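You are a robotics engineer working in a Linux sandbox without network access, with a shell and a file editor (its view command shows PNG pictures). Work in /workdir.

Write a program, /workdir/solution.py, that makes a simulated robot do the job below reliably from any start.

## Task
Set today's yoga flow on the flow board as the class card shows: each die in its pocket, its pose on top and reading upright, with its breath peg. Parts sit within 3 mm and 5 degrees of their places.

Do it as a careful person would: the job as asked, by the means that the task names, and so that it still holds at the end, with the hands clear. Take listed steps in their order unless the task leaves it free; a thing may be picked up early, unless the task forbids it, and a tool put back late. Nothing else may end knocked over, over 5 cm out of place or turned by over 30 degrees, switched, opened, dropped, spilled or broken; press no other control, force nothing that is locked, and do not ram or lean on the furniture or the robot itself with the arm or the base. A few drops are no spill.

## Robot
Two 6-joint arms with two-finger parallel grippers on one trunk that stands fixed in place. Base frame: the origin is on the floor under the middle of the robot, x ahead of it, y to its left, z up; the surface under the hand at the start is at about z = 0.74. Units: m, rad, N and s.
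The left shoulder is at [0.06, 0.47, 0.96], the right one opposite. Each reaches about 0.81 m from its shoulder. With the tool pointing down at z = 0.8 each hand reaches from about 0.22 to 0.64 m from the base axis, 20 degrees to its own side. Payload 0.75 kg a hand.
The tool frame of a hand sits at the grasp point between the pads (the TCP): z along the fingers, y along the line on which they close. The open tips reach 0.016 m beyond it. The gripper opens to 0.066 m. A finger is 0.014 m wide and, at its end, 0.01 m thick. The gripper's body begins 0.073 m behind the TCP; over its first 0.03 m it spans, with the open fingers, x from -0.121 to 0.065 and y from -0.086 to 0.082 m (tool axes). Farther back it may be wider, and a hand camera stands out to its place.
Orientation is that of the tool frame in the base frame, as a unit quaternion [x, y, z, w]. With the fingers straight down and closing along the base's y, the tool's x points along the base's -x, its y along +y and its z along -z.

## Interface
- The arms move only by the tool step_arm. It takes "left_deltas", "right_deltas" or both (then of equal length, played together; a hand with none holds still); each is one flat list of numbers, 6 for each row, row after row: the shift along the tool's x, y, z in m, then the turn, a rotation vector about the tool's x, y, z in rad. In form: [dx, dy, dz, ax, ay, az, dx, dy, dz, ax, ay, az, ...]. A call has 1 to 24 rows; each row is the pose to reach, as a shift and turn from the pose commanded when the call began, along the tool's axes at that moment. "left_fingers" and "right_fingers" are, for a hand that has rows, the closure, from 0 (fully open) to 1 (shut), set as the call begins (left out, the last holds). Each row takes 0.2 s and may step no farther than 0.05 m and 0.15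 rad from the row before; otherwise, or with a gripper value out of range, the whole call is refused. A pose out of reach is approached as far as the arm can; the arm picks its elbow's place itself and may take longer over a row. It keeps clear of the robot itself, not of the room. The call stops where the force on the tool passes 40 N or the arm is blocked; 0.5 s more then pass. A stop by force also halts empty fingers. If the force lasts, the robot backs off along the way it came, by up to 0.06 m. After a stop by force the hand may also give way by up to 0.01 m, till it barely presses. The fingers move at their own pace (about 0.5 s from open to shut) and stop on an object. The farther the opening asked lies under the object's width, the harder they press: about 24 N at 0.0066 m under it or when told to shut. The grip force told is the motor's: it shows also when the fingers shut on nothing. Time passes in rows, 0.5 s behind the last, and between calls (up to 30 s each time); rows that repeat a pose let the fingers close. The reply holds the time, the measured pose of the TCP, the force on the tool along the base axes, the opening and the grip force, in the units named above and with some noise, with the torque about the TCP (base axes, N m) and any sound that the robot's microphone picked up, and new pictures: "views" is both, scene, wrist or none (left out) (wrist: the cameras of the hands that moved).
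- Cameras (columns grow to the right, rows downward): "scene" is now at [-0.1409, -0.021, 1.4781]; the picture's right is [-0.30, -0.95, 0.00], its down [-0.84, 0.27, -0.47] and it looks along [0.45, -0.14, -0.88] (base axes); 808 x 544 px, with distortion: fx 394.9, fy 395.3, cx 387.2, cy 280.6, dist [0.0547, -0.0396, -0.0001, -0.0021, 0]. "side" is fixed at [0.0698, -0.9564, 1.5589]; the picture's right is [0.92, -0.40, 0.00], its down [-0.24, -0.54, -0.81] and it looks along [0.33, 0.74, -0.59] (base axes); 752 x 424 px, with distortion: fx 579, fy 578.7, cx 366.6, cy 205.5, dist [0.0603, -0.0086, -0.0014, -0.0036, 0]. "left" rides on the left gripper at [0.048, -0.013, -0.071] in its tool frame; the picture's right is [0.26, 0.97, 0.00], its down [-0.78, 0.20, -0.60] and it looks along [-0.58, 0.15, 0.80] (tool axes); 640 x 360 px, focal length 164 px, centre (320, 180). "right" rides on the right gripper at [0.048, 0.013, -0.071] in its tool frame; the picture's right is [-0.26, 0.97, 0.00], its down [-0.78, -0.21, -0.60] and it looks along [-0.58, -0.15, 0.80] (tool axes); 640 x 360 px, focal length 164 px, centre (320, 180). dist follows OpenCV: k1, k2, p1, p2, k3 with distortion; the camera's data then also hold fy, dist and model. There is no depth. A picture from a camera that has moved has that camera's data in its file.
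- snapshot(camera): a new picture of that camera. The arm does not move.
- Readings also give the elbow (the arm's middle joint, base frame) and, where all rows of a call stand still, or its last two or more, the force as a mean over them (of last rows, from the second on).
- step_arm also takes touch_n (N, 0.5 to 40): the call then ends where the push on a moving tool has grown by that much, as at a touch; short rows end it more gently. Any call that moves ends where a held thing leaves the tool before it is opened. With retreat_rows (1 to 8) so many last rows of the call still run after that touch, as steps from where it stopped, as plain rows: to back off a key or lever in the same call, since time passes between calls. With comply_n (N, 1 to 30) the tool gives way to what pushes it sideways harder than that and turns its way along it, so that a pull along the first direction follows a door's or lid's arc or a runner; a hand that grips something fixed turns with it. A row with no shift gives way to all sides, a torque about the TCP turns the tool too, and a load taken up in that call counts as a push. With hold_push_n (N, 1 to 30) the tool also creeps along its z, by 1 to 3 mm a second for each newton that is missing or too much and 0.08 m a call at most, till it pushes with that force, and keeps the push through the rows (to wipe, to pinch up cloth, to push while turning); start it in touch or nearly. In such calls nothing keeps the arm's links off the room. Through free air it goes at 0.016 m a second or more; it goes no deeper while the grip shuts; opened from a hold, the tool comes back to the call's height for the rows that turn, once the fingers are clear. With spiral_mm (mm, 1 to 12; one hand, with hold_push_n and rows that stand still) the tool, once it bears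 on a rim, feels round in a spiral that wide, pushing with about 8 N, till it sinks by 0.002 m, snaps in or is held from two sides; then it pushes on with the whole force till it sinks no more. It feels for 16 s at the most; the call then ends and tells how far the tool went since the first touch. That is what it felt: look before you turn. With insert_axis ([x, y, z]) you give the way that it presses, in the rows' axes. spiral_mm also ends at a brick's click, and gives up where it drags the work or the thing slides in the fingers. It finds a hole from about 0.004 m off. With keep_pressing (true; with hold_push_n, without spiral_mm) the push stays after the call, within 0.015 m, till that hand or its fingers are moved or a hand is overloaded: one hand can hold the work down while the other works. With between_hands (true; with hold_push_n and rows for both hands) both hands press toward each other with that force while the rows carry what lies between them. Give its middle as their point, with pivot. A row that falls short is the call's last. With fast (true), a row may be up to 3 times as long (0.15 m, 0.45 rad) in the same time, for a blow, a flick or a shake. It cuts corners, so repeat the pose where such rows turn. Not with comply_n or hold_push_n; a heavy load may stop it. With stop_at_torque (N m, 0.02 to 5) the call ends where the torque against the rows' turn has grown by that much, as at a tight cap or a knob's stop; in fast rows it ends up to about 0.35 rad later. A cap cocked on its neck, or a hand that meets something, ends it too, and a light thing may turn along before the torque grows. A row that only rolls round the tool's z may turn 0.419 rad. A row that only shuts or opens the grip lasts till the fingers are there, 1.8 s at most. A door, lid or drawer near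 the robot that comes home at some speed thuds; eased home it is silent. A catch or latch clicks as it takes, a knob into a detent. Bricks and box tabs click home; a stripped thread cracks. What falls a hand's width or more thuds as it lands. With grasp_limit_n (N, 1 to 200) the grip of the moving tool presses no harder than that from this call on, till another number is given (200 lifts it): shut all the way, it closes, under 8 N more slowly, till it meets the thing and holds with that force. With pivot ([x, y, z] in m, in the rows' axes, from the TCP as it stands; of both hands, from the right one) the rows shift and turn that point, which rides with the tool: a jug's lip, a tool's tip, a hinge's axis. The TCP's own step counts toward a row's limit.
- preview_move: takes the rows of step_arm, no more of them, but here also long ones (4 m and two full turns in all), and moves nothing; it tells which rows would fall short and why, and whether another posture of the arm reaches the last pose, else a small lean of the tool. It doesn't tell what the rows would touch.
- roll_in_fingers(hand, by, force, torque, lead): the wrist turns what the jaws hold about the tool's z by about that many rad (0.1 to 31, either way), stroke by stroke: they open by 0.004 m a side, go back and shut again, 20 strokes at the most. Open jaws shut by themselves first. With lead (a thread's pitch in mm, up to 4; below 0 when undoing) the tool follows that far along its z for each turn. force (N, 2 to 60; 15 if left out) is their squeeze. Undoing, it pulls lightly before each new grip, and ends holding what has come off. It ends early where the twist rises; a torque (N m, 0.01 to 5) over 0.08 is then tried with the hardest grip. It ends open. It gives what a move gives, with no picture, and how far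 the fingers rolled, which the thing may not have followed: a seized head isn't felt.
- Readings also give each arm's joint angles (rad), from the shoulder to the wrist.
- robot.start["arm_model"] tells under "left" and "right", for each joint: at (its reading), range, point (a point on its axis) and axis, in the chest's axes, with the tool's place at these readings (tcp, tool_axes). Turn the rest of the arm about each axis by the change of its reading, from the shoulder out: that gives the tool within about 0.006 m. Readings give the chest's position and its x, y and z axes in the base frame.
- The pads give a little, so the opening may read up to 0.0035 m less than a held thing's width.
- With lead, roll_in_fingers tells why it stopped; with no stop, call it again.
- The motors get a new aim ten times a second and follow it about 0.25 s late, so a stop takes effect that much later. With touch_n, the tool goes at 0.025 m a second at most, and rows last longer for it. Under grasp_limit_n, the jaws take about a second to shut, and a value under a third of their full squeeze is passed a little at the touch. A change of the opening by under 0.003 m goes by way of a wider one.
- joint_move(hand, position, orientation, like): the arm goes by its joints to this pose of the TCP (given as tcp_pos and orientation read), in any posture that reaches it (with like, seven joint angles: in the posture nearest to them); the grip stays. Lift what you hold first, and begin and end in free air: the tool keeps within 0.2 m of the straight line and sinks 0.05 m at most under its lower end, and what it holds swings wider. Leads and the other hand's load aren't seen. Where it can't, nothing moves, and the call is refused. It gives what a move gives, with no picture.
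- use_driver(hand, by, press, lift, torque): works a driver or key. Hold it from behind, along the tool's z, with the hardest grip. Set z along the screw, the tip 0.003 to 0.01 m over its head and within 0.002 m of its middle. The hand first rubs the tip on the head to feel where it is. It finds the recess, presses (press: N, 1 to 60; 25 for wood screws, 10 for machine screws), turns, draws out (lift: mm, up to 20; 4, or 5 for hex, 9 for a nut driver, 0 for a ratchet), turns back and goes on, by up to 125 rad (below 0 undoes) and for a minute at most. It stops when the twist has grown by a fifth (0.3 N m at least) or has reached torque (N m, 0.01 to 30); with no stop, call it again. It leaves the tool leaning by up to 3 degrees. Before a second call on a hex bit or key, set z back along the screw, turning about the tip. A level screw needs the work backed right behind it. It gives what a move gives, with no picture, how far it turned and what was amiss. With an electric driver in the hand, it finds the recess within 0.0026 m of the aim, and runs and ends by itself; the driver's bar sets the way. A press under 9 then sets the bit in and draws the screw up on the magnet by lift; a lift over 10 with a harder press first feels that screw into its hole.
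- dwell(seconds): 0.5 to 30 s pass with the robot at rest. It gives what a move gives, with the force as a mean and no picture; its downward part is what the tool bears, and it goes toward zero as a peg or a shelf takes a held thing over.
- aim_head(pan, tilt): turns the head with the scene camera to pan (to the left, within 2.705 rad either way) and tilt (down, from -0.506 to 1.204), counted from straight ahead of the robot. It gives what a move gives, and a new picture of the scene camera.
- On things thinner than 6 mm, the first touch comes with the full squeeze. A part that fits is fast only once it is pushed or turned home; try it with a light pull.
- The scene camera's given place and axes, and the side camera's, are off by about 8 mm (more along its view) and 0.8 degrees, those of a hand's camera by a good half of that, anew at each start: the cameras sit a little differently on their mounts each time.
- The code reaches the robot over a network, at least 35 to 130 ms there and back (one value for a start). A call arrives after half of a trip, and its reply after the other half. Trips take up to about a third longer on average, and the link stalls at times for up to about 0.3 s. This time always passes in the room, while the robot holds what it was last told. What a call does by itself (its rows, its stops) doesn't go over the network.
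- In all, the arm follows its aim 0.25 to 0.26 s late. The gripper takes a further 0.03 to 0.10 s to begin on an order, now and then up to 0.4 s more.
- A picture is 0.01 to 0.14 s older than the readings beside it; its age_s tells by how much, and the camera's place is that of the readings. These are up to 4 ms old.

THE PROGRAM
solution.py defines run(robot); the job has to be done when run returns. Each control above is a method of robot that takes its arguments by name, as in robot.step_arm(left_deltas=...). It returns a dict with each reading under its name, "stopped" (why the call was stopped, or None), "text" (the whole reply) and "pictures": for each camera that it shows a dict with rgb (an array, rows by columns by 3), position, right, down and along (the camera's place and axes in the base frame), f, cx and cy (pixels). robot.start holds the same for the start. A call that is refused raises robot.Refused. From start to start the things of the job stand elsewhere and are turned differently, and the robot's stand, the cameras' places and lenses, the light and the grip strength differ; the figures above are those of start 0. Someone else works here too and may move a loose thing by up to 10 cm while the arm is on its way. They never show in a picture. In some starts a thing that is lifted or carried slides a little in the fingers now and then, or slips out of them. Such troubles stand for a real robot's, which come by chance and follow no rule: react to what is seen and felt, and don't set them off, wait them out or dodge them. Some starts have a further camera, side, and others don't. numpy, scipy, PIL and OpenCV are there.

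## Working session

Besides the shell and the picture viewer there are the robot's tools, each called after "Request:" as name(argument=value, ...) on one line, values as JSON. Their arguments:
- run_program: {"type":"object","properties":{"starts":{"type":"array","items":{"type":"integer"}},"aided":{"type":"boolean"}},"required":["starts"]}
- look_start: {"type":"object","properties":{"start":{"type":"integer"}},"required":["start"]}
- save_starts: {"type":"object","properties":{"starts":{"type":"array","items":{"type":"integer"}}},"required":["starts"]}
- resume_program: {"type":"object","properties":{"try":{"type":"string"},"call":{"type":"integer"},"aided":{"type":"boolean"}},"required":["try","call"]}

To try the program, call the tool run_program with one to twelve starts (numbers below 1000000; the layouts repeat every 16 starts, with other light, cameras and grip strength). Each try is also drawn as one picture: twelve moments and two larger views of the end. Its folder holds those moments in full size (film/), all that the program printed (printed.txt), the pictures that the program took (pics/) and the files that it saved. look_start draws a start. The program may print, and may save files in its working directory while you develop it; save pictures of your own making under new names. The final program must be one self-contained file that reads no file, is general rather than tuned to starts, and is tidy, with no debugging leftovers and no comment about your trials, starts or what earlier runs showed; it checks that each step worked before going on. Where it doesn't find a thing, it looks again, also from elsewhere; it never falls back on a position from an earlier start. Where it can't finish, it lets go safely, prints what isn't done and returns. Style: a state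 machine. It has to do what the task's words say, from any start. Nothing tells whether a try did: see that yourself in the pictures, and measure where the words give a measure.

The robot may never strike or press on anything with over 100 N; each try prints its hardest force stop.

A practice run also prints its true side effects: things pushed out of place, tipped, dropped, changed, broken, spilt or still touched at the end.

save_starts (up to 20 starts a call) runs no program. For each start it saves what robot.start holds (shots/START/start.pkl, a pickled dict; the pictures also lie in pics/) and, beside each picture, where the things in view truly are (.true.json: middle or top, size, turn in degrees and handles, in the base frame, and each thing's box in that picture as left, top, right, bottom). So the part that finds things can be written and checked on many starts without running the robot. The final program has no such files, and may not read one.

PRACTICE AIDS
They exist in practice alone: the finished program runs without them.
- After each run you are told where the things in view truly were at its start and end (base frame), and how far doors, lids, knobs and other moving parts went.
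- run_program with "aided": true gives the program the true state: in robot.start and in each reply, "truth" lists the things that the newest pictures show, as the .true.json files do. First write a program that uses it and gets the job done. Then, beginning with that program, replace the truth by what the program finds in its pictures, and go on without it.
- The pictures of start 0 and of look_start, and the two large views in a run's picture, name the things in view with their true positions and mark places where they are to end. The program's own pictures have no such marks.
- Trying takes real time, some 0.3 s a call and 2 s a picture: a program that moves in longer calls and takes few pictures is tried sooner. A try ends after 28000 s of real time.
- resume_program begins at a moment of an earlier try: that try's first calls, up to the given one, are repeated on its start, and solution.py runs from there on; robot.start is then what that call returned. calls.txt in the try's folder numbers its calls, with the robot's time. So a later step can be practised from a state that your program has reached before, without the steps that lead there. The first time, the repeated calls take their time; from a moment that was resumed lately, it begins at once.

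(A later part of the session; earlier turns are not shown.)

```bash
cd /workdir && cat src/vis.py src/see.py
```

```text
# ---------------------------------------------------------------- pictures and model fitting

def camera_mount(hand):
    """Nominal pose of a hand's camera in the tool frame."""
    s = SIDE[hand]
    axes = np.array([[-s * 0.2567, 0.9665, 0], [-0.7754, -s * 0.2060, -0.5970], [-0.5770, -s * 0.1533, 0.8022]]).T
    return pose(rot(rotvec(axes)), [0.048, s * 0.0128, -0.071])


def picture_pose(picture):
    axes = np.c_[picture["right"], picture["down"], picture["along"]]
    return pose(rot(rotvec(axes)), picture["position"])


def sample(image, uv):
    flat = np.clip(uv, -1e4, 1e4).reshape(-1, 1, 2).astype(np.float32)
    if not len(flat):
        return np.zeros(uv.shape[:-1] + image.shape[2:], np.float32)
    parts = [cv2.remap(image, part, None, cv2.INTER_LINEAR, borderMode=cv2.BORDER_REPLICATE)
             for part in np.array_split(flat, len(flat) // 30000 + 1)]
    return np.concatenate(parts).reshape(uv.shape[:-1] + image.shape[2:])


def finger_points(shape, width, side):
    """Points given as (x, distance outward from the tip's face, z) in mm, placed on one finger."""
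    return (np.asarray(shape) * 1e-3 + [0, width / 2, 0]) * [1, side, 1]


class View:
    """One picture as a pinhole camera at pose T; `blocked` marks what the fingers hide."""

    def __init__(self, picture, T, gain=1.0):
        rgb = np.ascontiguousarray(picture["rgb"])
        self.f = np.array([picture["f"], picture.get("fy", picture["f"])], float)
        self.c = np.array([picture["cx"], picture["cy"]], float)
        if picture.get("dist") is not None:
            K = np.array([[self.f[0], 0, self.c[0]], [0, self.f[1], self.c[1]], [0, 0, 1]])
            rgb = cv2.undistort(rgb, K, np.asarray(picture["dist"], float))
        self.rgb = cv2.GaussianBlur(rgb.astype(np.float32), (0, 0), 0.6) * np.float32(gain)
        self.T = T
        self.blocked = np.zeros(rgb.shape[:2], np.uint8)
        self.maps = {}

    def pixels(self, Y):
        return Y[..., :2] / np.maximum(Y[..., 2:], 1e-3) * self.f + self.c

    def project(self, X):
        return self.pixels(apply(inv(self.T), X))

    def on_plane(self, uv, z):
        """Where the rays through these pixels meet the level plane at height z."""
        rays = np.concatenate([(uv - self.c) / self.f, np.ones(np.shape(uv)[:-1] + (1,))], -1) @ self.T[:3, :3].T
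        return self.T[:3, 3] + rays * ((z - self.T[2, 3]) / np.minimum(rays[..., 2:], -1e-3))

    def draw(self, mask, Y):
        """Fills the outline of the convex body with corners Y (camera frame) into the mask."""
        Y = Y[Y[:, 2] > 0.004]
        if len(Y) > 2:
            hull = cv2.convexHull(np.clip(self.pixels(Y), -4000, 4000).astype(np.float32))
            cv2.fillConvexPoly(mask, np.round(hull * 4).astype(np.int32), 1, shift=2)
        return mask

    def block_fingers(self, mount, width):
        for side in (-1, 1):
            for piece in FINGER_PIECES:
                self.draw(self.blocked, apply(inv(mount), finger_points(piece, width, side)))
        self.blocked = cv2.dilate(self.blocked, np.ones((3, 3), np.uint8))

    def clear(self, uv, mask=None):
        """Which pixels lie in the picture and are not hidden."""
        mask = self.blocked if mask is None else mask
        h, w = mask.shape
        u, v = np.round(np.clip(np.moveaxis(uv, -1, 0), -9, 9999)).astype(int)
        return (u > 0) & (u < w - 1) & (v > 0) & (v < h - 1) & (mask[np.clip(v, 0, h - 1), np.clip(u, 0, w - 1)] == 0)

    def colour(self, name):
        """How much each pixel looks like that material, from 0 to 1."""
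        if name not in self.maps:
            if "hsv" not in self.maps:
                self.maps["hsv"] = cv2.cvtColor(cv2.GaussianBlur(self.rgb, (0, 0), 0.5), cv2.COLOR_RGB2HSV)
            self.maps[name] = likeness(self.maps["hsv"], name)
        return self.maps[name]


def ramp(x, low, high):
    return np.clip((x - low) / (high - low), 0, 1)


def likeness(hsv, name):
    hue, sat, value = hsv[..., 0], hsv[..., 1], hsv[..., 2]
    if name == "black":
        return ramp(value, 0.72 * GREY, 0.5 * GREY) * ramp(sat, 0.6, 0.45)
    if name == "grey":
        return ramp(sat, 0.24, 0.14) * ramp(value, 0.25 * GREY, 0.45 * GREY)
    centre, spread, pale, deep = COLOURS[name]
    off = np.abs((hue - centre + 180) % 360 - 180)
    if name == "orange":
        sat = sat - np.interp(value / GREY, (0.4, 1.2, 2.0), (0.92, 0.7, 0.53)) + 0.02 * np.clip(29 - hue, -6, 4)
    return ramp(off, spread + 4, spread - 2) * ramp(sat, pale, deep) * ramp(value, 0.12 * GREY, 0.25 * GREY)


def image_normals(view, T, X, along, toward):
    """Pixels of edge points X and the picture's unit normals of the edges, on the side of `toward`."""
    Y = apply(T, X)
    uv = view.pixels(Y)
    t = unit(view.pixels(Y + 1e-4 * along @ T[:3, :3].T) - uv)
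    n = np.c_[-t[:, 1], t[:, 0]]
    n *= np.sign(((view.pixels(Y + 1e-4 * toward @ T[:3, :3].T) - uv) * n).sum(1))[:, None]
    return uv, n, Y[:, 2] > 0.012


def scan_lines(uv, n, reach):
    steps = np.arange(-reach - 2, reach + 2.01, 0.5)
    return steps, uv[:, None] + steps[None, :, None] * n[:, None]


def strongest(steps, strength, reach):
    """Sub-pixel place and height of the best peak of each scan line, near peaks preferred."""
    offsets = steps[1:-1]
    weighted = strength * (np.abs(offsets) <= reach + 0.01) * (1 - 0.3 * (offsets / reach) ** 2)
    i = np.clip(weighted.argmax(1), 1, len(offsets) - 2)
    rows = np.arange(len(i))
    a, b, c = strength[rows, i - 1], strength[rows, i], strength[rows, i + 1]
    shift = 0.25 * (a - c) / np.minimum(a - 2 * b + c, -1e-9)
    return offsets[i] + np.clip(shift, -0.5, 0.5), b * (np.abs(shift) < 0.5) * (weighted.max(1) > 0)


def bright_edges(view, T, X, along, bright, reach, mask, least=0.035):
    """Matches edge points to steps in brightness that rise toward `bright`."""
    uv, n, ahead = image_normals(view, T, X, along, bright)
    steps, lines = scan_lines(uv, n, reach)
    seen = ahead & view.clear(uv, mask)
    level = sample(view.rgb, lines)[..., :2].mean(-1)
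    free = view.clear(lines, mask)
    rise = (level[:, 2:] - level[:, :-2]) / (level.max(1, keepdims=True) + 10) * (free[:, 2:] & free[:, :-2])
    offset, height = strongest(steps, rise, reach)
    return X[seen], (uv + offset[:, None] * n)[seen], n[seen], ramp(height, least * 0.6, least * 2)[seen]


def colour_edges(view, T, X, along, outward, reach, mask, name):
    """Matches outline points to the places where the material `name` ends."""
    uv, n, ahead = image_normals(view, T, X, along, outward)
    steps, lines = scan_lines(uv, n, reach)
    seen = ahead & view.clear(uv, mask) & view.clear(uv + 1.5 * n, mask)
    rgb = sample(view.rgb, lines)
    member = view.colour(name)
    ends = sample(member, lines[:, 1:-1] - 1.75 * n[:, None]) - sample(member, lines[:, 1:-1] + 1.75 * n[:, None])
    change = rgb[:, 2:] - rgb[:, :-2]
    if name != "black":
        change = change - 0.7 * change.mean(-1, keepdims=True)
    free = view.clear(lines, mask)
    strength = np.linalg.norm(change, axis=-1) * ramp(ends, 0.1, 0.45) * (free[:, 2:] & free[:, :-2])
    offset, height = strongest(steps, strength, reach)
    return X[seen], (uv + offset[:, None] * n)[seen], n[seen], ramp(height, 0.01 * GREY, 0.04 * GREY)[seen]


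def joined(*matches):
    return [np.concatenate(part) for part in zip(*matches)]


def weighted(match, factor):
    return match[:3] + (match[3] * factor,)


def belief(shift, turn, axes=np.eye(3)):
    """Information matrix of a pose from its spreads (m, rad) along the given axes."""
    A = np.kron(np.eye(2), axes)
    return A @ np.diag(1 / np.r_[np.broadcast_to(shift, 3), np.broadcast_to(turn, 3)] ** 2) @ A.T


class Fit:
    """A model's pose in the camera frame, with how well the picture bore it out."""

    def __init__(self, T, support, count, information):
        self.T, self.support, self.count, self.information = T, support, count, information


def fit_pose(view, T, match, reaches, prior, pivot, expected=None):
    """Robust least squares on the matches; `prior` ties the pose to `expected`, turning about `pivot`."""
    expected = T if expected is None else expected
    centre = pose(p=pivot)
    fit = Fit(T, 0.0, 0, prior)
    for reach in reaches:
        X, uv, n, w = match(T, reach)
        if len(X) < 6:
            return Fit(T, 0.0, 0, prior)
        scale = max(0.5, reach / 4)
        for _ in range(4):
            Y = apply(T, X)
            r = ((view.pixels(Y) - uv) * n).sum(1)
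            g = n * view.f / Y[:, 2:]
            g = np.c_[g, -(g * Y[:, :2]).sum(1) / Y[:, 2]]
            J = np.c_[g, np.cross(Y - pivot, g)]
            weight = w / (1 + (r / scale) ** 2) ** 2 / (2 * scale) ** 2
            H = J.T @ (J * weight[:, None]) + prior
            e = untwist(inv(centre) @ T @ inv(expected) @ centre)
            T = centre @ twist(-np.linalg.solve(H, J.T @ (weight * r) + prior @ e)) @ inv(centre) @ T
        good = (np.abs(r) < 0.9) & (w > 0.02)
        fit = Fit(T, good.mean(), int(good.sum()), H)
    return fit


def fit_mount(view, hand, width):
    """Pose of the camera in the tool frame, from the outline of the finger tips."""
    X, along, outward = [], [], []
    for side in (-1, 1):
        for a, b, count, first, last in FINGER_OUTLINE:
            a, b = finger_points([a, b], width, side)
            X.append(a + (b - a) * np.linspace(first, last, count)[:, None])
            along.append(np.tile(unit(b - a), (count, 1)))
            outward.append(-side * np.cross(along[-1], X[-1] - camera_mount(hand)[:3, 3]))
    X, along, outward = np.concatenate(X), np.concatenate(along), unit(np.concatenate(outward))
    T = inv(camera_mount(hand))
    _, n, _ = image_normals(view, T, X, along, outward)
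    shifts = grid(*[np.linspace(-0.012, 0.012, 21)] * 3)
    uv = view.pixels(apply(T, X) + shifts[:, None])
    level = np.log(view.rgb.mean(2) + 12)
    score = np.clip(sample(level, uv + 2 * n) - sample(level, uv - 2 * n), -0.5, 0.7).mean(1)
    T = pose(p=shifts[score.argmax()]) @ T
    fit = fit_pose(view, T, lambda T, reach: bright_edges(view, T, X, along, outward, reach, view.blocked),
                   (3, 2, 2), belief(0.01, 0.002), apply(T, TIP))
    return inv(fit.T), fit.support


# ---------------------------------------------------------------- outlines of the things

def box_creases(half, spacing):
    """Points on a box's twelve edges, with the normals of the two faces that meet there."""
    rows = []
    for k in range(3):
        i, j = (k + 1) % 3, (k + 2) % 3
        count = max(2, int(2 * half[k] / spacing))
        for t in (np.arange(count) + 0.5) / count * 2 - 1:
            for si, sj in ((1, 1), (1, -1), (-1, 1), (-1, -1)):
                a, b = si * np.eye(3)[i], sj * np.eye(3)[j]
                rows.append([(a + b + t * np.eye(3)[k]) * half, a, b])
    return np.moveaxis(np.array(rows), 1, 0)


def rounded_outline(creases, radius, eye):
    """The part of the creases, rounded with that radius, that forms the outline seen from `eye`."""
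    X, a, b = creases
    along = np.cross(a, b)
    n = unit(np.cross(along, X - eye))
    n *= np.sign((n * (a + b)).sum(1))[:, None]
    keep = ((n * a).sum(1) >= 0) & ((n * b).sum(1) >= 0)
    return (X + radius * n)[keep], along[keep], n[keep]


def board_rims():
    """Points on the rims of the pockets and holes, with the direction away from the opening."""
    rows = []
    for slot in range(SLOTS):
        for angle in np.arange(4) * np.pi / 2:
            for t in np.linspace(-0.85, 0.85, 10):
                rows.append([pocket_point(slot) + rz(angle) @ [POCKET_HALF, t * POCKET_HALF, 0], rz(angle)[:, 0], [0] * 3])
        for angle in np.arange(16) * np.pi / 8:
            rows.append([hole_point(slot) + HOLE_RADIUS * rz(angle)[:, 0], rz(angle)[:, 0], [1] * 3])
    X, away, hole = np.moveaxis(np.array(rows, float), 1, 0)
    return X, away, hole[:, 0] > 0


def pocket_point(slot):
    return np.array([(slot - 2.5) * PITCH, POCKET_V, 0])


def hole_point(slot):
    return np.array([(slot - 2.5) * PITCH, HOLE_V, 0])


BOARD_RIMS = board_rims()
BOARD_CREASES = box_creases(BOARD_HALF - BOARD_ROUND, 0.007)
BOARD_CREASES[0] -= [0, 0, BOARD_HALF[2]]


def board_matches(view, mask):
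    """The board's frame lies in the middle of its top, x from slot 1 to 6 and y toward the numbers."""
    def match(T, reach):
        eye = inv(T)[:3, 3]
        X, away, hole = BOARD_RIMS
        overhung = ((eye - X) * away).sum(1) > 0.03 * eye[2]
        along = np.cross(away, UP)
        return joined(
            bright_edges(view, T, X[overhung], along[overhung], away[overhung], reach, mask),
            weighted(bright_edges(view, T, *(part[hole & ~overhung] for part in (X, along, away)), reach, mask), 0.4),
            weighted(colour_edges(view, T, *rounded_outline(BOARD_CREASES, BOARD_ROUND, eye), reach, mask, "wood"), 0.5))
    return match


# ---------------------------------------------------------------- dice

# A face's frame holds its right, its up and its normal. Opposite faces show the same pose.
FACES = [np.eye(3), rx(np.pi)] + [rz(k * np.pi / 2) @ np.roll(np.eye(3), 1, 0) for k in range(4)]
FACE_POSE = (0, 0, 1, 2, 1, 2)
TURNS = [np.round(rz(k * np.pi / 2) @ face.T) for face in FACES for k in range(4)]
DIE_CREASES = box_creases(np.full(3, DIE_HALF - DIE_ROUND), 0.003)
DIE_CORNERS = grid(*[(-DIE_HALF, DIE_HALF)] * 3)
FACE_CELLS = grid(*[np.linspace(-0.017, 0.017, 24)] * 2)


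def printed(name, xy, blur):
    """Ink of a pose at points of its face, blurred by so many metres."""
    cell = 2 * DIE_HALF / FONT.shape[1]
    face = cv2.GaussianBlur(FONT[POSES.index(name)], (0, 0), blur / cell)
    return sample(face, (xy * [1, -1] + DIE_HALF) / cell - 0.5)


def stroke_edges(name):
    """Points on the outline of a pose's figure, with the direction into the ink."""
    xy = grid(np.arange(-0.018, 0.018, 0.0002), np.arange(-0.006, 0.018, 0.0002))
    xy = xy[np.abs(printed(name, xy, 0.0005) - 0.5) < 0.04]
    xy = xy[np.unique(np.round(xy / 0.0025), axis=0, return_index=True)[1]]
    slope = [printed(name, xy + d, 0.0008) - printed(name, xy - d, 0.0008) for d in 0.0004 * np.eye(2)]
    return np.c_[xy, np.full(len(xy), DIE_HALF)], unit(np.c_[slope[0], slope[1], np.zeros(len(xy))])


STROKES = {name: stroke_edges(name) for name in POSES}


def ink_level(rgb, colour):
    return -rgb[..., :2].mean(-1) if colour == "yellow" else rgb.min(-1)


def normalised(rows, floor=1e-6):
    rows = rows - rows.mean(-1, keepdims=True)
    return rows / np.sqrt((rows ** 2).sum(-1, keepdims=True) + floor ** 2 * rows.shape[-1])


def facing(T, least):
    """The faces of a die at pose T (camera frame) that show, with the cosine of their slant."""
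    eye = inv(T)[:3, 3]
    slants = [unit(eye - DIE_HALF * face[:, 2]) @ face[:, 2] for face in FACES]
    return [(k, slant) for k, slant in enumerate(slants) if slant > least]


def ink_score(view, T, colour, mask):
    """How well the faces in view show the poses that this die would show there, up to 1."""
    total = weights = 0.0
    for k, slant in facing(T, 0.15):
        uv = view.pixels(apply(T, np.c_[FACE_CELLS, np.full(len(FACE_CELLS), DIE_HALF)] @ FACES[k].T))
        free = view.clear(uv, mask)
        if free.mean() > 0.3:
            blur = max(0.0006, 0.7 * T[2, 3] / view.f[0] / np.sqrt(slant))
            wanted = printed(DICE[colour][FACE_POSE[k]], FACE_CELLS[free], blur)
            weight = free.mean() * slant ** 1.5
            total += weight * normalised(wanted) @ normalised(ink_level(sample(view.rgb, uv[free]), colour), 0.02 * GREY)
            weights += weight
    return total / (weights + 0.02)


def die_matches(view, colour, mask):
    def match(T, reach):
        outline = rounded_outline(DIE_CREASES, DIE_ROUND, inv(T)[:3, 3])
        if colour == "black":
            found = [weighted(bright_edges(view, T, *outline, reach, mask, 0.06), 0.5)]
        else:
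            found = [colour_edges(view, T, *outline, reach, mask, colour)]
        for k, _ in facing(T, 0.3) if T[2, 3] < 0.0016 * view.f[0] else []:
            X, into = (part @ FACES[k].T for part in STROKES[DICE[colour][FACE_POSE[k]]])
            bright = -into if colour == "yellow" else into
            found.append(bright_edges(view, T, X, np.cross(into, FACES[k][:, 2]), bright, reach, mask, 0.05))
        return joined(*found)
    return match


def die_guesses(view, colour, height, allowed, count):
    """Poses of a die whose top face, at that height, matches the picture best."""
    cell = 0.002
    xs, ys = (np.arange(low, high, cell) for low, high in WORK_AREA.T)
    points = grid(xs, ys, [height]).reshape(len(xs), len(ys), 3)
    Y = apply(inv(view.T), points)
    uv = view.pixels(Y)
    shown = view.clear(uv) & (Y[..., 2] > 0.02) & (view.T[2, 3] - height > 0.25 * np.linalg.norm(Y, axis=-1))
    rgb = sample(view.rgb, uv)
    level = ink_level(rgb, colour)
    if colour == "black":
        ink = cv2.dilate(level, np.ones((13, 13), np.uint8))
        own = ramp(rgb.max(-1), 0.72 * ink, 0.55 * ink) * ramp(rgb.max(-1) - level, 0.22 * ink, 0.12 * ink)
    else:
        own = sample(view.colour(colour), uv)
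    gate = cv2.blur(own * shown, (17, 17), borderType=cv2.BORDER_CONSTANT) * allowed(points)
    places = np.argwhere(gate[9:-9, 9:-9] > 0.25) + 9
    disc = grid(*[np.arange(-9, 10)] * 2)
    disc = disc[np.linalg.norm(disc, axis=1) < 9.3]
    patches = normalised(level[tuple(np.moveaxis(places[:, None] + disc, -1, 0))], 0.04 * GREY)
    if not len(places):
        return []
    blur = max(0.001, 0.8 * np.median(Y[..., 2][tuple(places.T)]) / view.f[0])
    turns = [rz(yaw) @ FACES[k].T for k in (0, 2, 3) for yaw in np.arange(48) * np.pi / 24]
    wanted = [printed(name, np.concatenate([disc * cell @ rz(yaw)[:2, :2] for yaw in np.arange(48) * np.pi / 24]), blur)
              for name in DICE[colour]]
    scores = patches @ normalised(np.reshape(wanted, (len(turns), -1))).T * ramp(gate[tuple(places.T)], 0.1, 0.45)[:, None]
    guesses = []
    for _ in range(count):
        i, k = np.unravel_index(scores.argmax(), scores.shape)
        if scores[i, k] > 0.35:
            guesses.append((scores[i, k], pose(turns[k], points[tuple(places[i])] - DIE_HALF * UP)))
        scores[np.abs(places - places[i]).max(1) < 3] = 0
    return guesses


def resting_belief(view, shift, turn):
    return belief(shift, turn, view.T[:3, :3].T)


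def find_die(view, colour, levels):
    """The die's pose in the base frame and its score. `levels` are heights it may rest on, each with where that holds."""
    best = (0.0, None)
    for floor, allowed in levels:
        for _, W in die_guesses(view, colour, floor + 2 * DIE_HALF, allowed, 3):
            T = inv(view.T) @ W
            loose = 1 if floor == TABLE else 3
            prior = resting_belief(view, (0.006, 0.006, 0.002 * loose), (0.02 * loose, 0.02 * loose, 0.15))
            fit = fit_pose(view, T, die_matches(view, colour, view.blocked), (3, 3, 2, 2), prior, T[:3, 3])
            score, k = max((ink_score(view, fit.T @ pose(turn), colour, view.blocked), k) for k, turn in enumerate(TURNS))
            score *= ramp(fit.support, 0.2, 0.6)
            if score > best[0]:
                best = (score, view.T @ fit.T @ pose(TURNS[k]))
    return best


# ---------------------------------------------------------------- pegs

RING = np.array([rz(a)[:, 0] for a in np.arange(28) * np.pi / 14])
HEAD_CORNERS = np.concatenate([RING * r + z * UP for r, z in (
    (HEAD_RADIUS, HEAD_ROUND - HEAD_HALF), (HEAD_RADIUS, HEAD_HALF - HEAD_ROUND),
    (HEAD_RADIUS - HEAD_ROUND, -HEAD_HALF), (HEAD_RADIUS - HEAD_ROUND, HEAD_HALF))])
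STEM_CORNERS = np.concatenate([RING * STEM_RADIUS + z * UP for z in (-HEAD_HALF, STEM_END)])


def cylinder_outline(radius, low, high, rounding, eye):
    """Outline of an upright cylinder with rounded rims, seen from `eye`."""
    core = radius - rounding
    ends = np.repeat([[0, 0, -1.0], [0, 0, 1.0]], len(RING), 0)
    ring = np.tile(RING, (2, 1))
    parts = [rounded_outline((ring * core + np.where(ends < 0, low + rounding, high - rounding) * UP, ring, ends), rounding, eye)]
    if np.hypot(*eye[:2]) > 1.5 * radius:
        heights = np.linspace(low + rounding, high - rounding, 10)[1:-1, None] * UP
        for side in (-1, 1):
            n = rz(heading(eye) + side * np.arccos(radius / np.hypot(*eye[:2])))[:, 0]
            parts.append((n * radius + heights, np.tile(UP, (8, 1)), np.tile(n, (8, 1))))
    return joined(*parts)


def peg_matches(view, colour, mask):
    def match(T, reach):
        outline = cylinder_outline(HEAD_RADIUS, -HEAD_HALF, HEAD_HALF, HEAD_ROUND, inv(T)[:3, 3])
        return colour_edges(view, T, *outline, reach, mask, colour)
    return match


def head_surface():
    """Points on a peg's head, with their normals and the area that each stands for."""
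    side = [(n * HEAD_RADIUS + z * UP, n, [1.0] * 3) for n in RING for z in np.linspace(-0.007, 0.007, 5)]
    ends = [(n * r + s * HEAD_HALF * UP, s * UP, [r / 0.008] * 3) for n in RING for r in (0.003, 0.005, 0.007) for s in (-1, 1)]
    X, n, area = np.moveaxis(np.array(side + ends), 1, 0)
    return X, n, area[:, 0]


HEAD_SURFACE = head_surface()


def peg_masks(view, T):
    """The pixels of a peg's head and of as much of its stem as shows."""
    head, stem = (view.draw(np.zeros_like(view.blocked), apply(T, corners)) for corners in (HEAD_CORNERS, STEM_CORNERS))
    return (head & ~stem, stem) if inv(T)[2, 3] < -HEAD_HALF else (head, stem & ~head)


def lit_from_above(view, T, mask):
    """Correlation of a head's brightness with how far its surface faces up."""
    X, n, area = HEAD_SURFACE
    uv = view.pixels(apply(T, X))
    weight = area * np.maximum((unit(inv(T)[:3, 3] - X) * n).sum(1), 0) * view.clear(uv, mask) + 1e-9
    level = np.log(sample(view.rgb, uv).max(-1) + 10)
    spread = np.cov(level, np.maximum(n @ (view.T @ T)[2, :3], 0), aweights=weight)
    return spread[0, 1] / np.sqrt((spread[0, 0] + 0.002) * (spread[1, 1] + 0.002))


def peg_score(view, T, colour, own):
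    """How well a peg at this pose covers its patch `own` and no more, with a little for its stem and its shading."""
    head, stem = peg_masks(view, T)
    left, top, w, h = cv2.boundingRect(head | stem)
    if w * h == 0:
        return 0.0
    shading = lit_from_above(view, T, view.blocked | stem)
    reach = 1 + int(0.003 * view.f[0] / T[2, 3])
    window = np.s_[max(0, top - reach):top + h + reach, max(0, left - reach):left + w + reach]
    head, stem, free, own = head[window], stem[window], view.blocked[window] == 0, own[window]
    near = (cv2.dilate(head, np.ones((2 * reach + 1,) * 2, np.uint8)) > 0) & free
    overlap = (own * head)[near].sum() / (np.maximum(own, head)[near].sum() + 0.15 * (head > free).sum() + 1)
    wood = (view.colour("wood")[window] - own)[(stem > 0) & free]
    return overlap * (0.9 + 0.3 * shading + 0.3 * (wood - 0.4).sum() / (len(wood) + 0.05 * head.sum() + 1))


def peg_attitudes(floor):
    """The ways a peg can rest, each with its handicap: on its stem, seated, on its head or on its side."""
    yield np.eye(3), floor - STEM_END, 0.0
    if floor == BOARD_TOP:
        yield np.eye(3), floor + HEAD_HALF, 0.0
    yield rx(np.pi), floor + HEAD_HALF, 0.2
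    for yaw in np.arange(6) * np.pi / 6:
        yield rz(yaw) @ ry(np.pi / 2), floor + HEAD_RADIUS, 0.12


def solid_patches(view, colour):
    """The pixels of that colour, with the gleams inside them filled in."""
    own = cv2.morphologyEx((view.colour(colour) > 0.45).astype(np.uint8), cv2.MORPH_CLOSE, np.ones((3, 3), np.uint8))
    outlines, _ = cv2.findContours(own, cv2.RETR_EXTERNAL, cv2.CHAIN_APPROX_SIMPLE)
    return cv2.drawContours(own, outlines, -1, 1, -1) & (view.blocked == 0)


def patch_middles(own):
    """Middles of the patches, each with its inner radius in pixels and the size of the whole patch."""
    _, labels, stats, _ = cv2.connectedComponentsWithStats(own)
    depth = cv2.GaussianBlur(cv2.distanceTransform(np.pad(own, 1), cv2.DIST_L2, 5)[1:-1, 1:-1], (0, 0), 1)
    for _ in range(40):
        _, radius, _, (u, v) = cv2.minMaxLoc(depth)
        if radius < 1.2:
            return
        radius, area, middle = radius + 0.8, stats[labels[v, u], cv2.CC_STAT_AREA], np.array([u, v])
        patch = np.argwhere(labels == labels[v, u])[:, ::-1]
        for _ in range(3):
            middle = patch[np.linalg.norm(patch - middle, axis=1) < 1.5 * radius].mean(0)
        yield middle, radius, area
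        cv2.circle(depth, tuple(middle.round().astype(int).tolist()), int(1.7 * radius + 1), 0, -1)
        depth[v, u] = 0
        if area > 40 * radius ** 2 or radius > 45:
            depth[labels == labels[v, u]] = 0


def on_table(view, p):
    """Whether bare table shows round this place, as it does not round a pattern on the floor."""
    uv = view.project(np.concatenate([RING * r for r in (0.022, 0.032)]) + p)
    return sample(view.colour("grey"), uv[view.clear(uv)]).sum() > 0.3 * view.clear(uv).sum()


def find_pegs(view, colour, levels, farthest):
    """Scores and poses (base frame) of the pegs of that colour, the best first."""
    own, pegs = solid_patches(view, colour), []
    for uv, radius, area in patch_middles(own):
        best = (0.0, None)
        for floor, allowed in levels:
            for R, height, handicap in peg_attitudes(floor):
                W = pose(R, view.on_plane(uv, height))
                T = inv(view.T) @ W
                size = HEAD_RADIUS * view.f[0] / T[2, 3]
                if not (0.4 < radius / size < 1.9 and area < 25 * size ** 2 and np.linalg.norm(T[:3, 3]) < farthest
                        and allowed(W[:3, 3]) and (floor > TABLE or on_table(view, W[:3, 3]))):
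                    continue
                prior = resting_belief(view, (0.006, 0.006, 0.003), (0.02, 0.02, 0.3))
                reach = int(np.clip(0.4 * size, 2, 7))
                fit = fit_pose(view, T, peg_matches(view, colour, view.blocked), (reach + 1, reach, 2, 2), prior, T[:3, 3])
                for T in [fit.T, fit.T @ pose(rx(np.pi))] if abs(R[2, 2]) < 0.5 else [fit.T]:
                    W = view.T @ T
                    score = peg_score(view, T, colour, own) * (0.7 + 0.3 * fit.support) - handicap - ((W[2, 3] - height) / 0.025) ** 2
                    if score > best[0]:
                        best = (score, W)
        if best[0] > 0.4:
            pegs.append(best)
    kept = []
    for score, W in sorted(pegs, key=lambda peg: -peg[0]):
        if all(np.linalg.norm(W[:2, 3] - other[:2, 3]) > 0.016 for _, other in kept):
            kept.append((score, W))
    return kept
```

```bash
cd /workdir && cat src/survey.py src/arm.py
```

```text
# ---------------------------------------------------------------- the table from above

def table_gain(view):
    """Gains of the colour channels that make the bare table neutral grey."""
    uv = view.project(grid(np.arange(0.3, 0.62, 0.01), np.arange(-0.3, 0.38, 0.01), [TABLE]))
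    rgb = sample(view.rgb, uv[view.clear(uv)]) + 1
    plain = (np.abs(rgb / rgb.sum(1, keepdims=True) - 1 / 3).max(1) < 0.07) & (rgb.mean(1) > 45)
    return GREY / np.median(rgb[plain] if plain.sum() > 20 else rgb, 0)


def top_view(view, picture, z):
    """A grid of level points at height z over the work area, and the picture's values there."""
    xs, ys = (np.arange(low - 0.05, high + 0.1, 0.005) for low, high in WORK_AREA.T)
    points = grid(xs, ys, [z]).reshape(len(xs), len(ys), 3)
    uv = view.project(points)
    return points, sample(picture, uv) * view.clear(uv)


def corners_of(half):
    """Corners of a box whose frame lies in the middle of its top."""
    return grid((-half[0], half[0]), (-half[1], half[1]), (-2 * half[2], 0))


def slab_guess(view, wood, half):
    """Where a slab of this size shows best as wood with none round it: score and pose of its top."""
    points, plan = top_view(view, wood, TABLE + 2 * half[2])
    steps = np.arange(-50, 51) * 0.005
    best = (-1.0, None)
    for yaw in np.arange(60) * np.pi / 60:
        outside = (np.abs(grid(steps, steps) @ rz(yaw)[:2, :2]) - half[:2]).max(1).reshape(len(steps), -1)
        inside, ring = outside < 0, (outside > 0.002) & (outside < 0.03)
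        _, score, _, (j, i) = cv2.minMaxLoc(cv2.filter2D(plan, -1, inside / inside.sum() - ring / ring.sum(), borderType=0))
        if score > best[0]:
            best = (score, pose(rz(yaw), points[i, j]))
    return best


def find_board(view, lean):
    """The fit of the board, for each way round that it may lie, the better first; `lean` is the doubt of the camera."""
    score, W = slab_guess(view, view.colour("wood"), BOARD_HALF)
    if score < 0.35:
        return []
    fits = []
    for turn in (0, np.pi):
        T = inv(view.T) @ W @ pose(rz(turn))
        prior = resting_belief(view, (0.02, 0.02, lean), (lean, lean, 0.1))
        fits.append(fit_pose(view, T, board_matches(view, view.blocked), (5, 4, 3, 2, 2), prior, T[:3, 3]))
    return sorted(fits, key=lambda fit: -fit.count)


def find_woodwork(view, known):
    """The peg holder's pose (or None) and the outlines of any other wooden things, given the corners of the known things."""
    hidden = np.zeros_like(view.blocked)
    for corners in known:
        view.draw(hidden, apply(inv(view.T), corners))
    wood = view.colour("wood") * (1 - view.colour("orange")) * (cv2.dilate(hidden, np.ones((5, 5), np.uint8)) == 0)
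    score, holder = slab_guess(view, wood, HOLDER_HALF)
    if score > 0.55:
        creases = box_creases(HOLDER_HALF - BOARD_ROUND, 0.005)
        creases[0] -= HOLDER_HALF[2] * UP
        T = inv(view.T) @ holder

        def match(T, reach):
            return colour_edges(view, T, *rounded_outline(creases, BOARD_ROUND, inv(T)[:3, 3]), reach, hidden, "wood")
        holder = view.T @ fit_pose(view, T, match, (5, 3, 2), resting_belief(view, (0.02, 0.02, 0.001), (0.003, 0.003, 0.1)), T[:3, 3]).T
        wood = wood * (view.draw(np.zeros_like(hidden), apply(inv(view.T) @ holder, corners_of(HOLDER_HALF * 1.1))) == 0)
    points, plan = top_view(view, wood, TABLE + 0.01)
    solid = cv2.morphologyEx(((plan > 0.5) & (points[..., 0] > 0.28)).astype(np.uint8), cv2.MORPH_CLOSE, np.ones((3, 3), np.uint8))
    count, labels, stats, _ = cv2.connectedComponentsWithStats(cv2.morphologyEx(solid, cv2.MORPH_OPEN, np.ones((5, 5), np.uint8)))
    return holder if score > 0.55 else None, [points[labels == k] for k in range(1, count) if stats[k, cv2.CC_STAT_AREA] > 40]


def free_spots(view):
    """Places with plenty of bare table round them, the roomiest first."""
    level = view.rgb.mean(-1) / GREY
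    points, plan = top_view(view, view.colour("grey") * ((level > 0.55) & (level < 1.5)), TABLE)
    room = cv2.distanceTransform(cv2.medianBlur((plan > 0.5).astype(np.uint8), 3), cv2.DIST_L2, 5) * 0.005
    room *= (points[..., 0] > 0.28) & (points[..., 0] < 0.5) & (points[..., 1] > -0.33) & (points[..., 1] < 0.42)
    spots = []
    while room.max() > 0.04 and len(spots) < 9:
        spots.append(points[np.unravel_index(room.argmax(), room.shape)])
        room *= np.linalg.norm(points - spots[-1], axis=-1) > 0.07
    return spots


# ---------------------------------------------------------------- the class card

def dot_row(view):
    """The six breath dots from left to right, as places and colours, or None."""
    height = TABLE + CARD_DOTS * np.cos(CARD_LEAN)
    dots = []
    for colour in BREATHS:
        _, _, stats, middles = cv2.connectedComponentsWithStats(solid_patches(view, colour))
        for area, p in zip(stats[1:, cv2.CC_STAT_AREA], view.on_plane(middles[1:], height)):
            if 0.02 < np.sqrt(area) * apply(inv(view.T), p)[2] / view.f[0] < 0.045:
                dots.append((p, colour))
    places = np.array([p for p, _ in dots])
    for first in places:
        for last in places:
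            if abs(np.linalg.norm(last - first) - (SLOTS - 1) * CARD_PITCH) < 0.025 and first[1] > last[1]:
                misses = np.linalg.norm(np.linspace(first, last, SLOTS)[:, None] - places, axis=-1)
                if misses.min(1).max() < 0.008:
                    return [dots[k] for k in misses.argmin(1)]
    return None


def read_card(view):
    """The card's pose (x to the right, y up its face from its foot) and for each slot the die, its face and the breath."""
    dots = dot_row(view)
    if dots is None:
        return None, None
    places = np.array([p for p, _ in dots])
    card = pose(rz(heading(places[-1] - places[0])) @ rx(np.pi / 2 - CARD_LEAN), places.mean(0)) @ pose(p=(0, -CARD_DOTS, 0))
    shifts = grid(*[np.linspace(-0.006, 0.006, 9)] * 2, [0])
    flow = []
    for place, breath in dots:
        cells = np.c_[FACE_CELLS * CARD_SCALE + [0, CARD_TILES - CARD_DOTS], np.zeros(len(FACE_CELLS))] + shifts[:, None]
        uv = view.project(place + cells @ card[:3, :3].T)
        colour = max(DICE, key=lambda colour: sample(view.colour(colour), uv).mean())
        level = normalised(ink_level(sample(view.rgb, uv), colour))
        scores = [(level @ normalised(printed(name, FACE_CELLS, 0.0015))).max() for name in DICE[colour]]
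        if max(scores) < 0.55:
            return None, None
        flow.append((colour, FACE_POSE.index(int(np.argmax(scores))), breath))
    return (card, flow) if len({colour for colour, _, _ in flow}) == SLOTS else (None, None)


# ---------------------------------------------------------------- one arm

def motor_lead(hand, q):
    """How far each motor's aim must lead its joint: the sag under the arm's weight, and the play from friction."""
    s = SIDE[hand]
    A = rz(s * q[0])
    F = A @ ry(q[1] + q[2])
    G = F @ rz(s * q[3])
    R = G @ ry(q[4])
    axes = np.array([s * UP, A[:, 1], A[:, 1], s * F[:, 2], G[:, 1], s * R[:, 2]])
    levers = axes @ np.cross([(A @ ry(q[1] + BEND))[:, 2], F[:, 2], R[:, 2]], UP).T
    sag = (levers * SAG).sum(1)
    return sag, PLAY + PLAY_BY_LOAD * np.abs(sag)


def between(A, B, t):
    return pose(A[:3, :3] @ rot(t * rotvec(A[:3, :3].T @ B[:3, :3])), (1 - t) * A[:3, 3] + t * B[:3, 3])


def gap(A, B):
    """Distance and angle between two poses."""
    return np.linalg.norm(A[:3, 3] - B[:3, 3]), np.linalg.norm(rotvec(A[:3, :3].T @ B[:3, :3]))


def moved(T, shift):
    return pose(p=shift) @ T


class Arm:
    """An arm's readings and command, with a learnt model of where its tool and camera truly are."""

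    def __init__(self, robot, hand):
        self.robot, self.hand = robot, hand
        self.offsets, self.doubt = np.zeros(15), np.diag(OFFSET_SPREAD ** 2)
        self.mount, self.gain = camera_mount(hand), np.ones(3)
        self.sense = np.zeros(6)
        self.note(robot.start)
        self.aim = self.q + motor_lead(hand, self.q)[0]

    def note(self, reply):
        h = self.hand
        q = ik(h, pose(Rotation.from_quat(reply[h + "_orientation"]).as_matrix(), reply[h + "_tcp_pos"]))
        self.q = np.delete(reply[h + "_joint angles"], 2) if q is None else q
        self.width, self.stopped = reply[h + "_width"], reply.get("stopped")
        self.reply = reply

    def placed(self, q, offsets=None):
        x = self.offsets if offsets is None else offsets
        return moved(fk(self.hand, q + x[:6]) @ twist(x[9:]), x[6:9])

    def joints(self, T):
        x = self.offsets
        q = ik(self.hand, moved(T, -x[6:9]) @ inv(twist(x[9:])))
        return None if q is None else q - x[:6]

    @property
    def T(self):
        return self.placed(self.q)

    def swing(self, T):
        """A long move through free air, by the joints."""
        q = self.joints(T)
        sag, play = motor_lead(self.hand, q)
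        sense = np.sign(q - self.q)
        aim = q + sag + play * sense
        goal = fk(self.hand, aim)
        self.note(self.robot.joint_move(hand=self.hand, position=goal[:3, 3].tolist(), like=np.insert(aim, 2, 0).tolist(),
                                        orientation=Rotation.from_matrix(goal[:3, :3]).as_quat().tolist()))
        self.aim, self.sense = aim, sense

    def send(self, aims, opening=None, **options):
        """Plays these motor aims as rows."""
        for first in range(0, len(aims), 24):
            part, origin = aims[first:first + 24], inv(fk(self.hand, self.aim))
            order = {self.hand + "_deltas": np.concatenate([untwist(origin @ fk(self.hand, a)) for a in part]).tolist()}
            if opening is not None:
                order[self.hand + "_fingers"] = float(np.clip(1 - opening / FULL_OPENING, 0, 1))
            self.note(self.robot.step_arm(views="none", **order, **options))
            self.aim = part[-1]
            if self.stopped:
                return

    def glide(self, *goals, step=0.025, **options):
        """Moves the tool along straight lines, each motor leading its joint by its sag and play."""
        T, last, aims = self.T, self.q, []
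        lead = self.aim - self.q - motor_lead(self.hand, self.q)[0]
        for goal in goals:
            distance, angle = gap(T, goal)
            count = int(max(distance / step, angle / (3.6 * step))) + 1
            for k in range(count):
                q = self.joints(between(T, goal, (k + 1) / count))
                sag, play = motor_lead(self.hand, q)
                moving = np.abs(q - last) > 0.0007
                self.sense = np.where(moving, np.sign(q - last), self.sense)
                lead = np.where(moving, play * self.sense, np.clip(lead, -play, play))
                last = np.where(moving, q, last)
                aims.append(last + sag + lead)
            T = goal
        self.send(aims, **options)

    def fingers(self, opening, rows=4, **options):
        self.send([self.aim] * rows, opening, **options)

    def look(self):
        picture = self.robot.snapshot(camera=self.hand)["pictures"][self.hand]
        view = View(picture, self.T @ self.mount, self.gain)
        view.block_fingers(self.mount, self.width)
        return view

    def camera_spread(self, pivot):
        """Slopes of a seen pose by the offsets, and the covariance that is to be expected of it."""
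        centre = pose(p=pivot)
        here = self.T @ self.mount @ centre
        J = np.array([untwist(inv(self.placed(self.q, self.offsets + 1e-5 * e) @ self.mount @ centre) @ here)
                      for e in np.eye(15)]).T / 1e-5
        return J, J @ self.doubt @ J.T + np.diag(SCATTER ** 2)

    def learn(self, thing, fit, pivot):
        """Kalman update of the offsets from a picture of a thing whose pose is known."""
        centre = pose(p=pivot)
        before = self.offsets
        for _ in range(2):
            miss = untwist(inv(centre) @ fit.T @ inv(thing) @ self.T @ self.mount @ centre)
            J, spread = self.camera_spread(pivot)
            gain = self.doubt @ J.T @ np.linalg.inv(spread + 4 * np.linalg.inv(fit.information))
            self.offsets = before + gain @ (miss + J @ (self.offsets - before))
        self.doubt = self.doubt - gain @ J @ self.doubt + np.diag((0.01 * OFFSET_SPREAD) ** 2)
```

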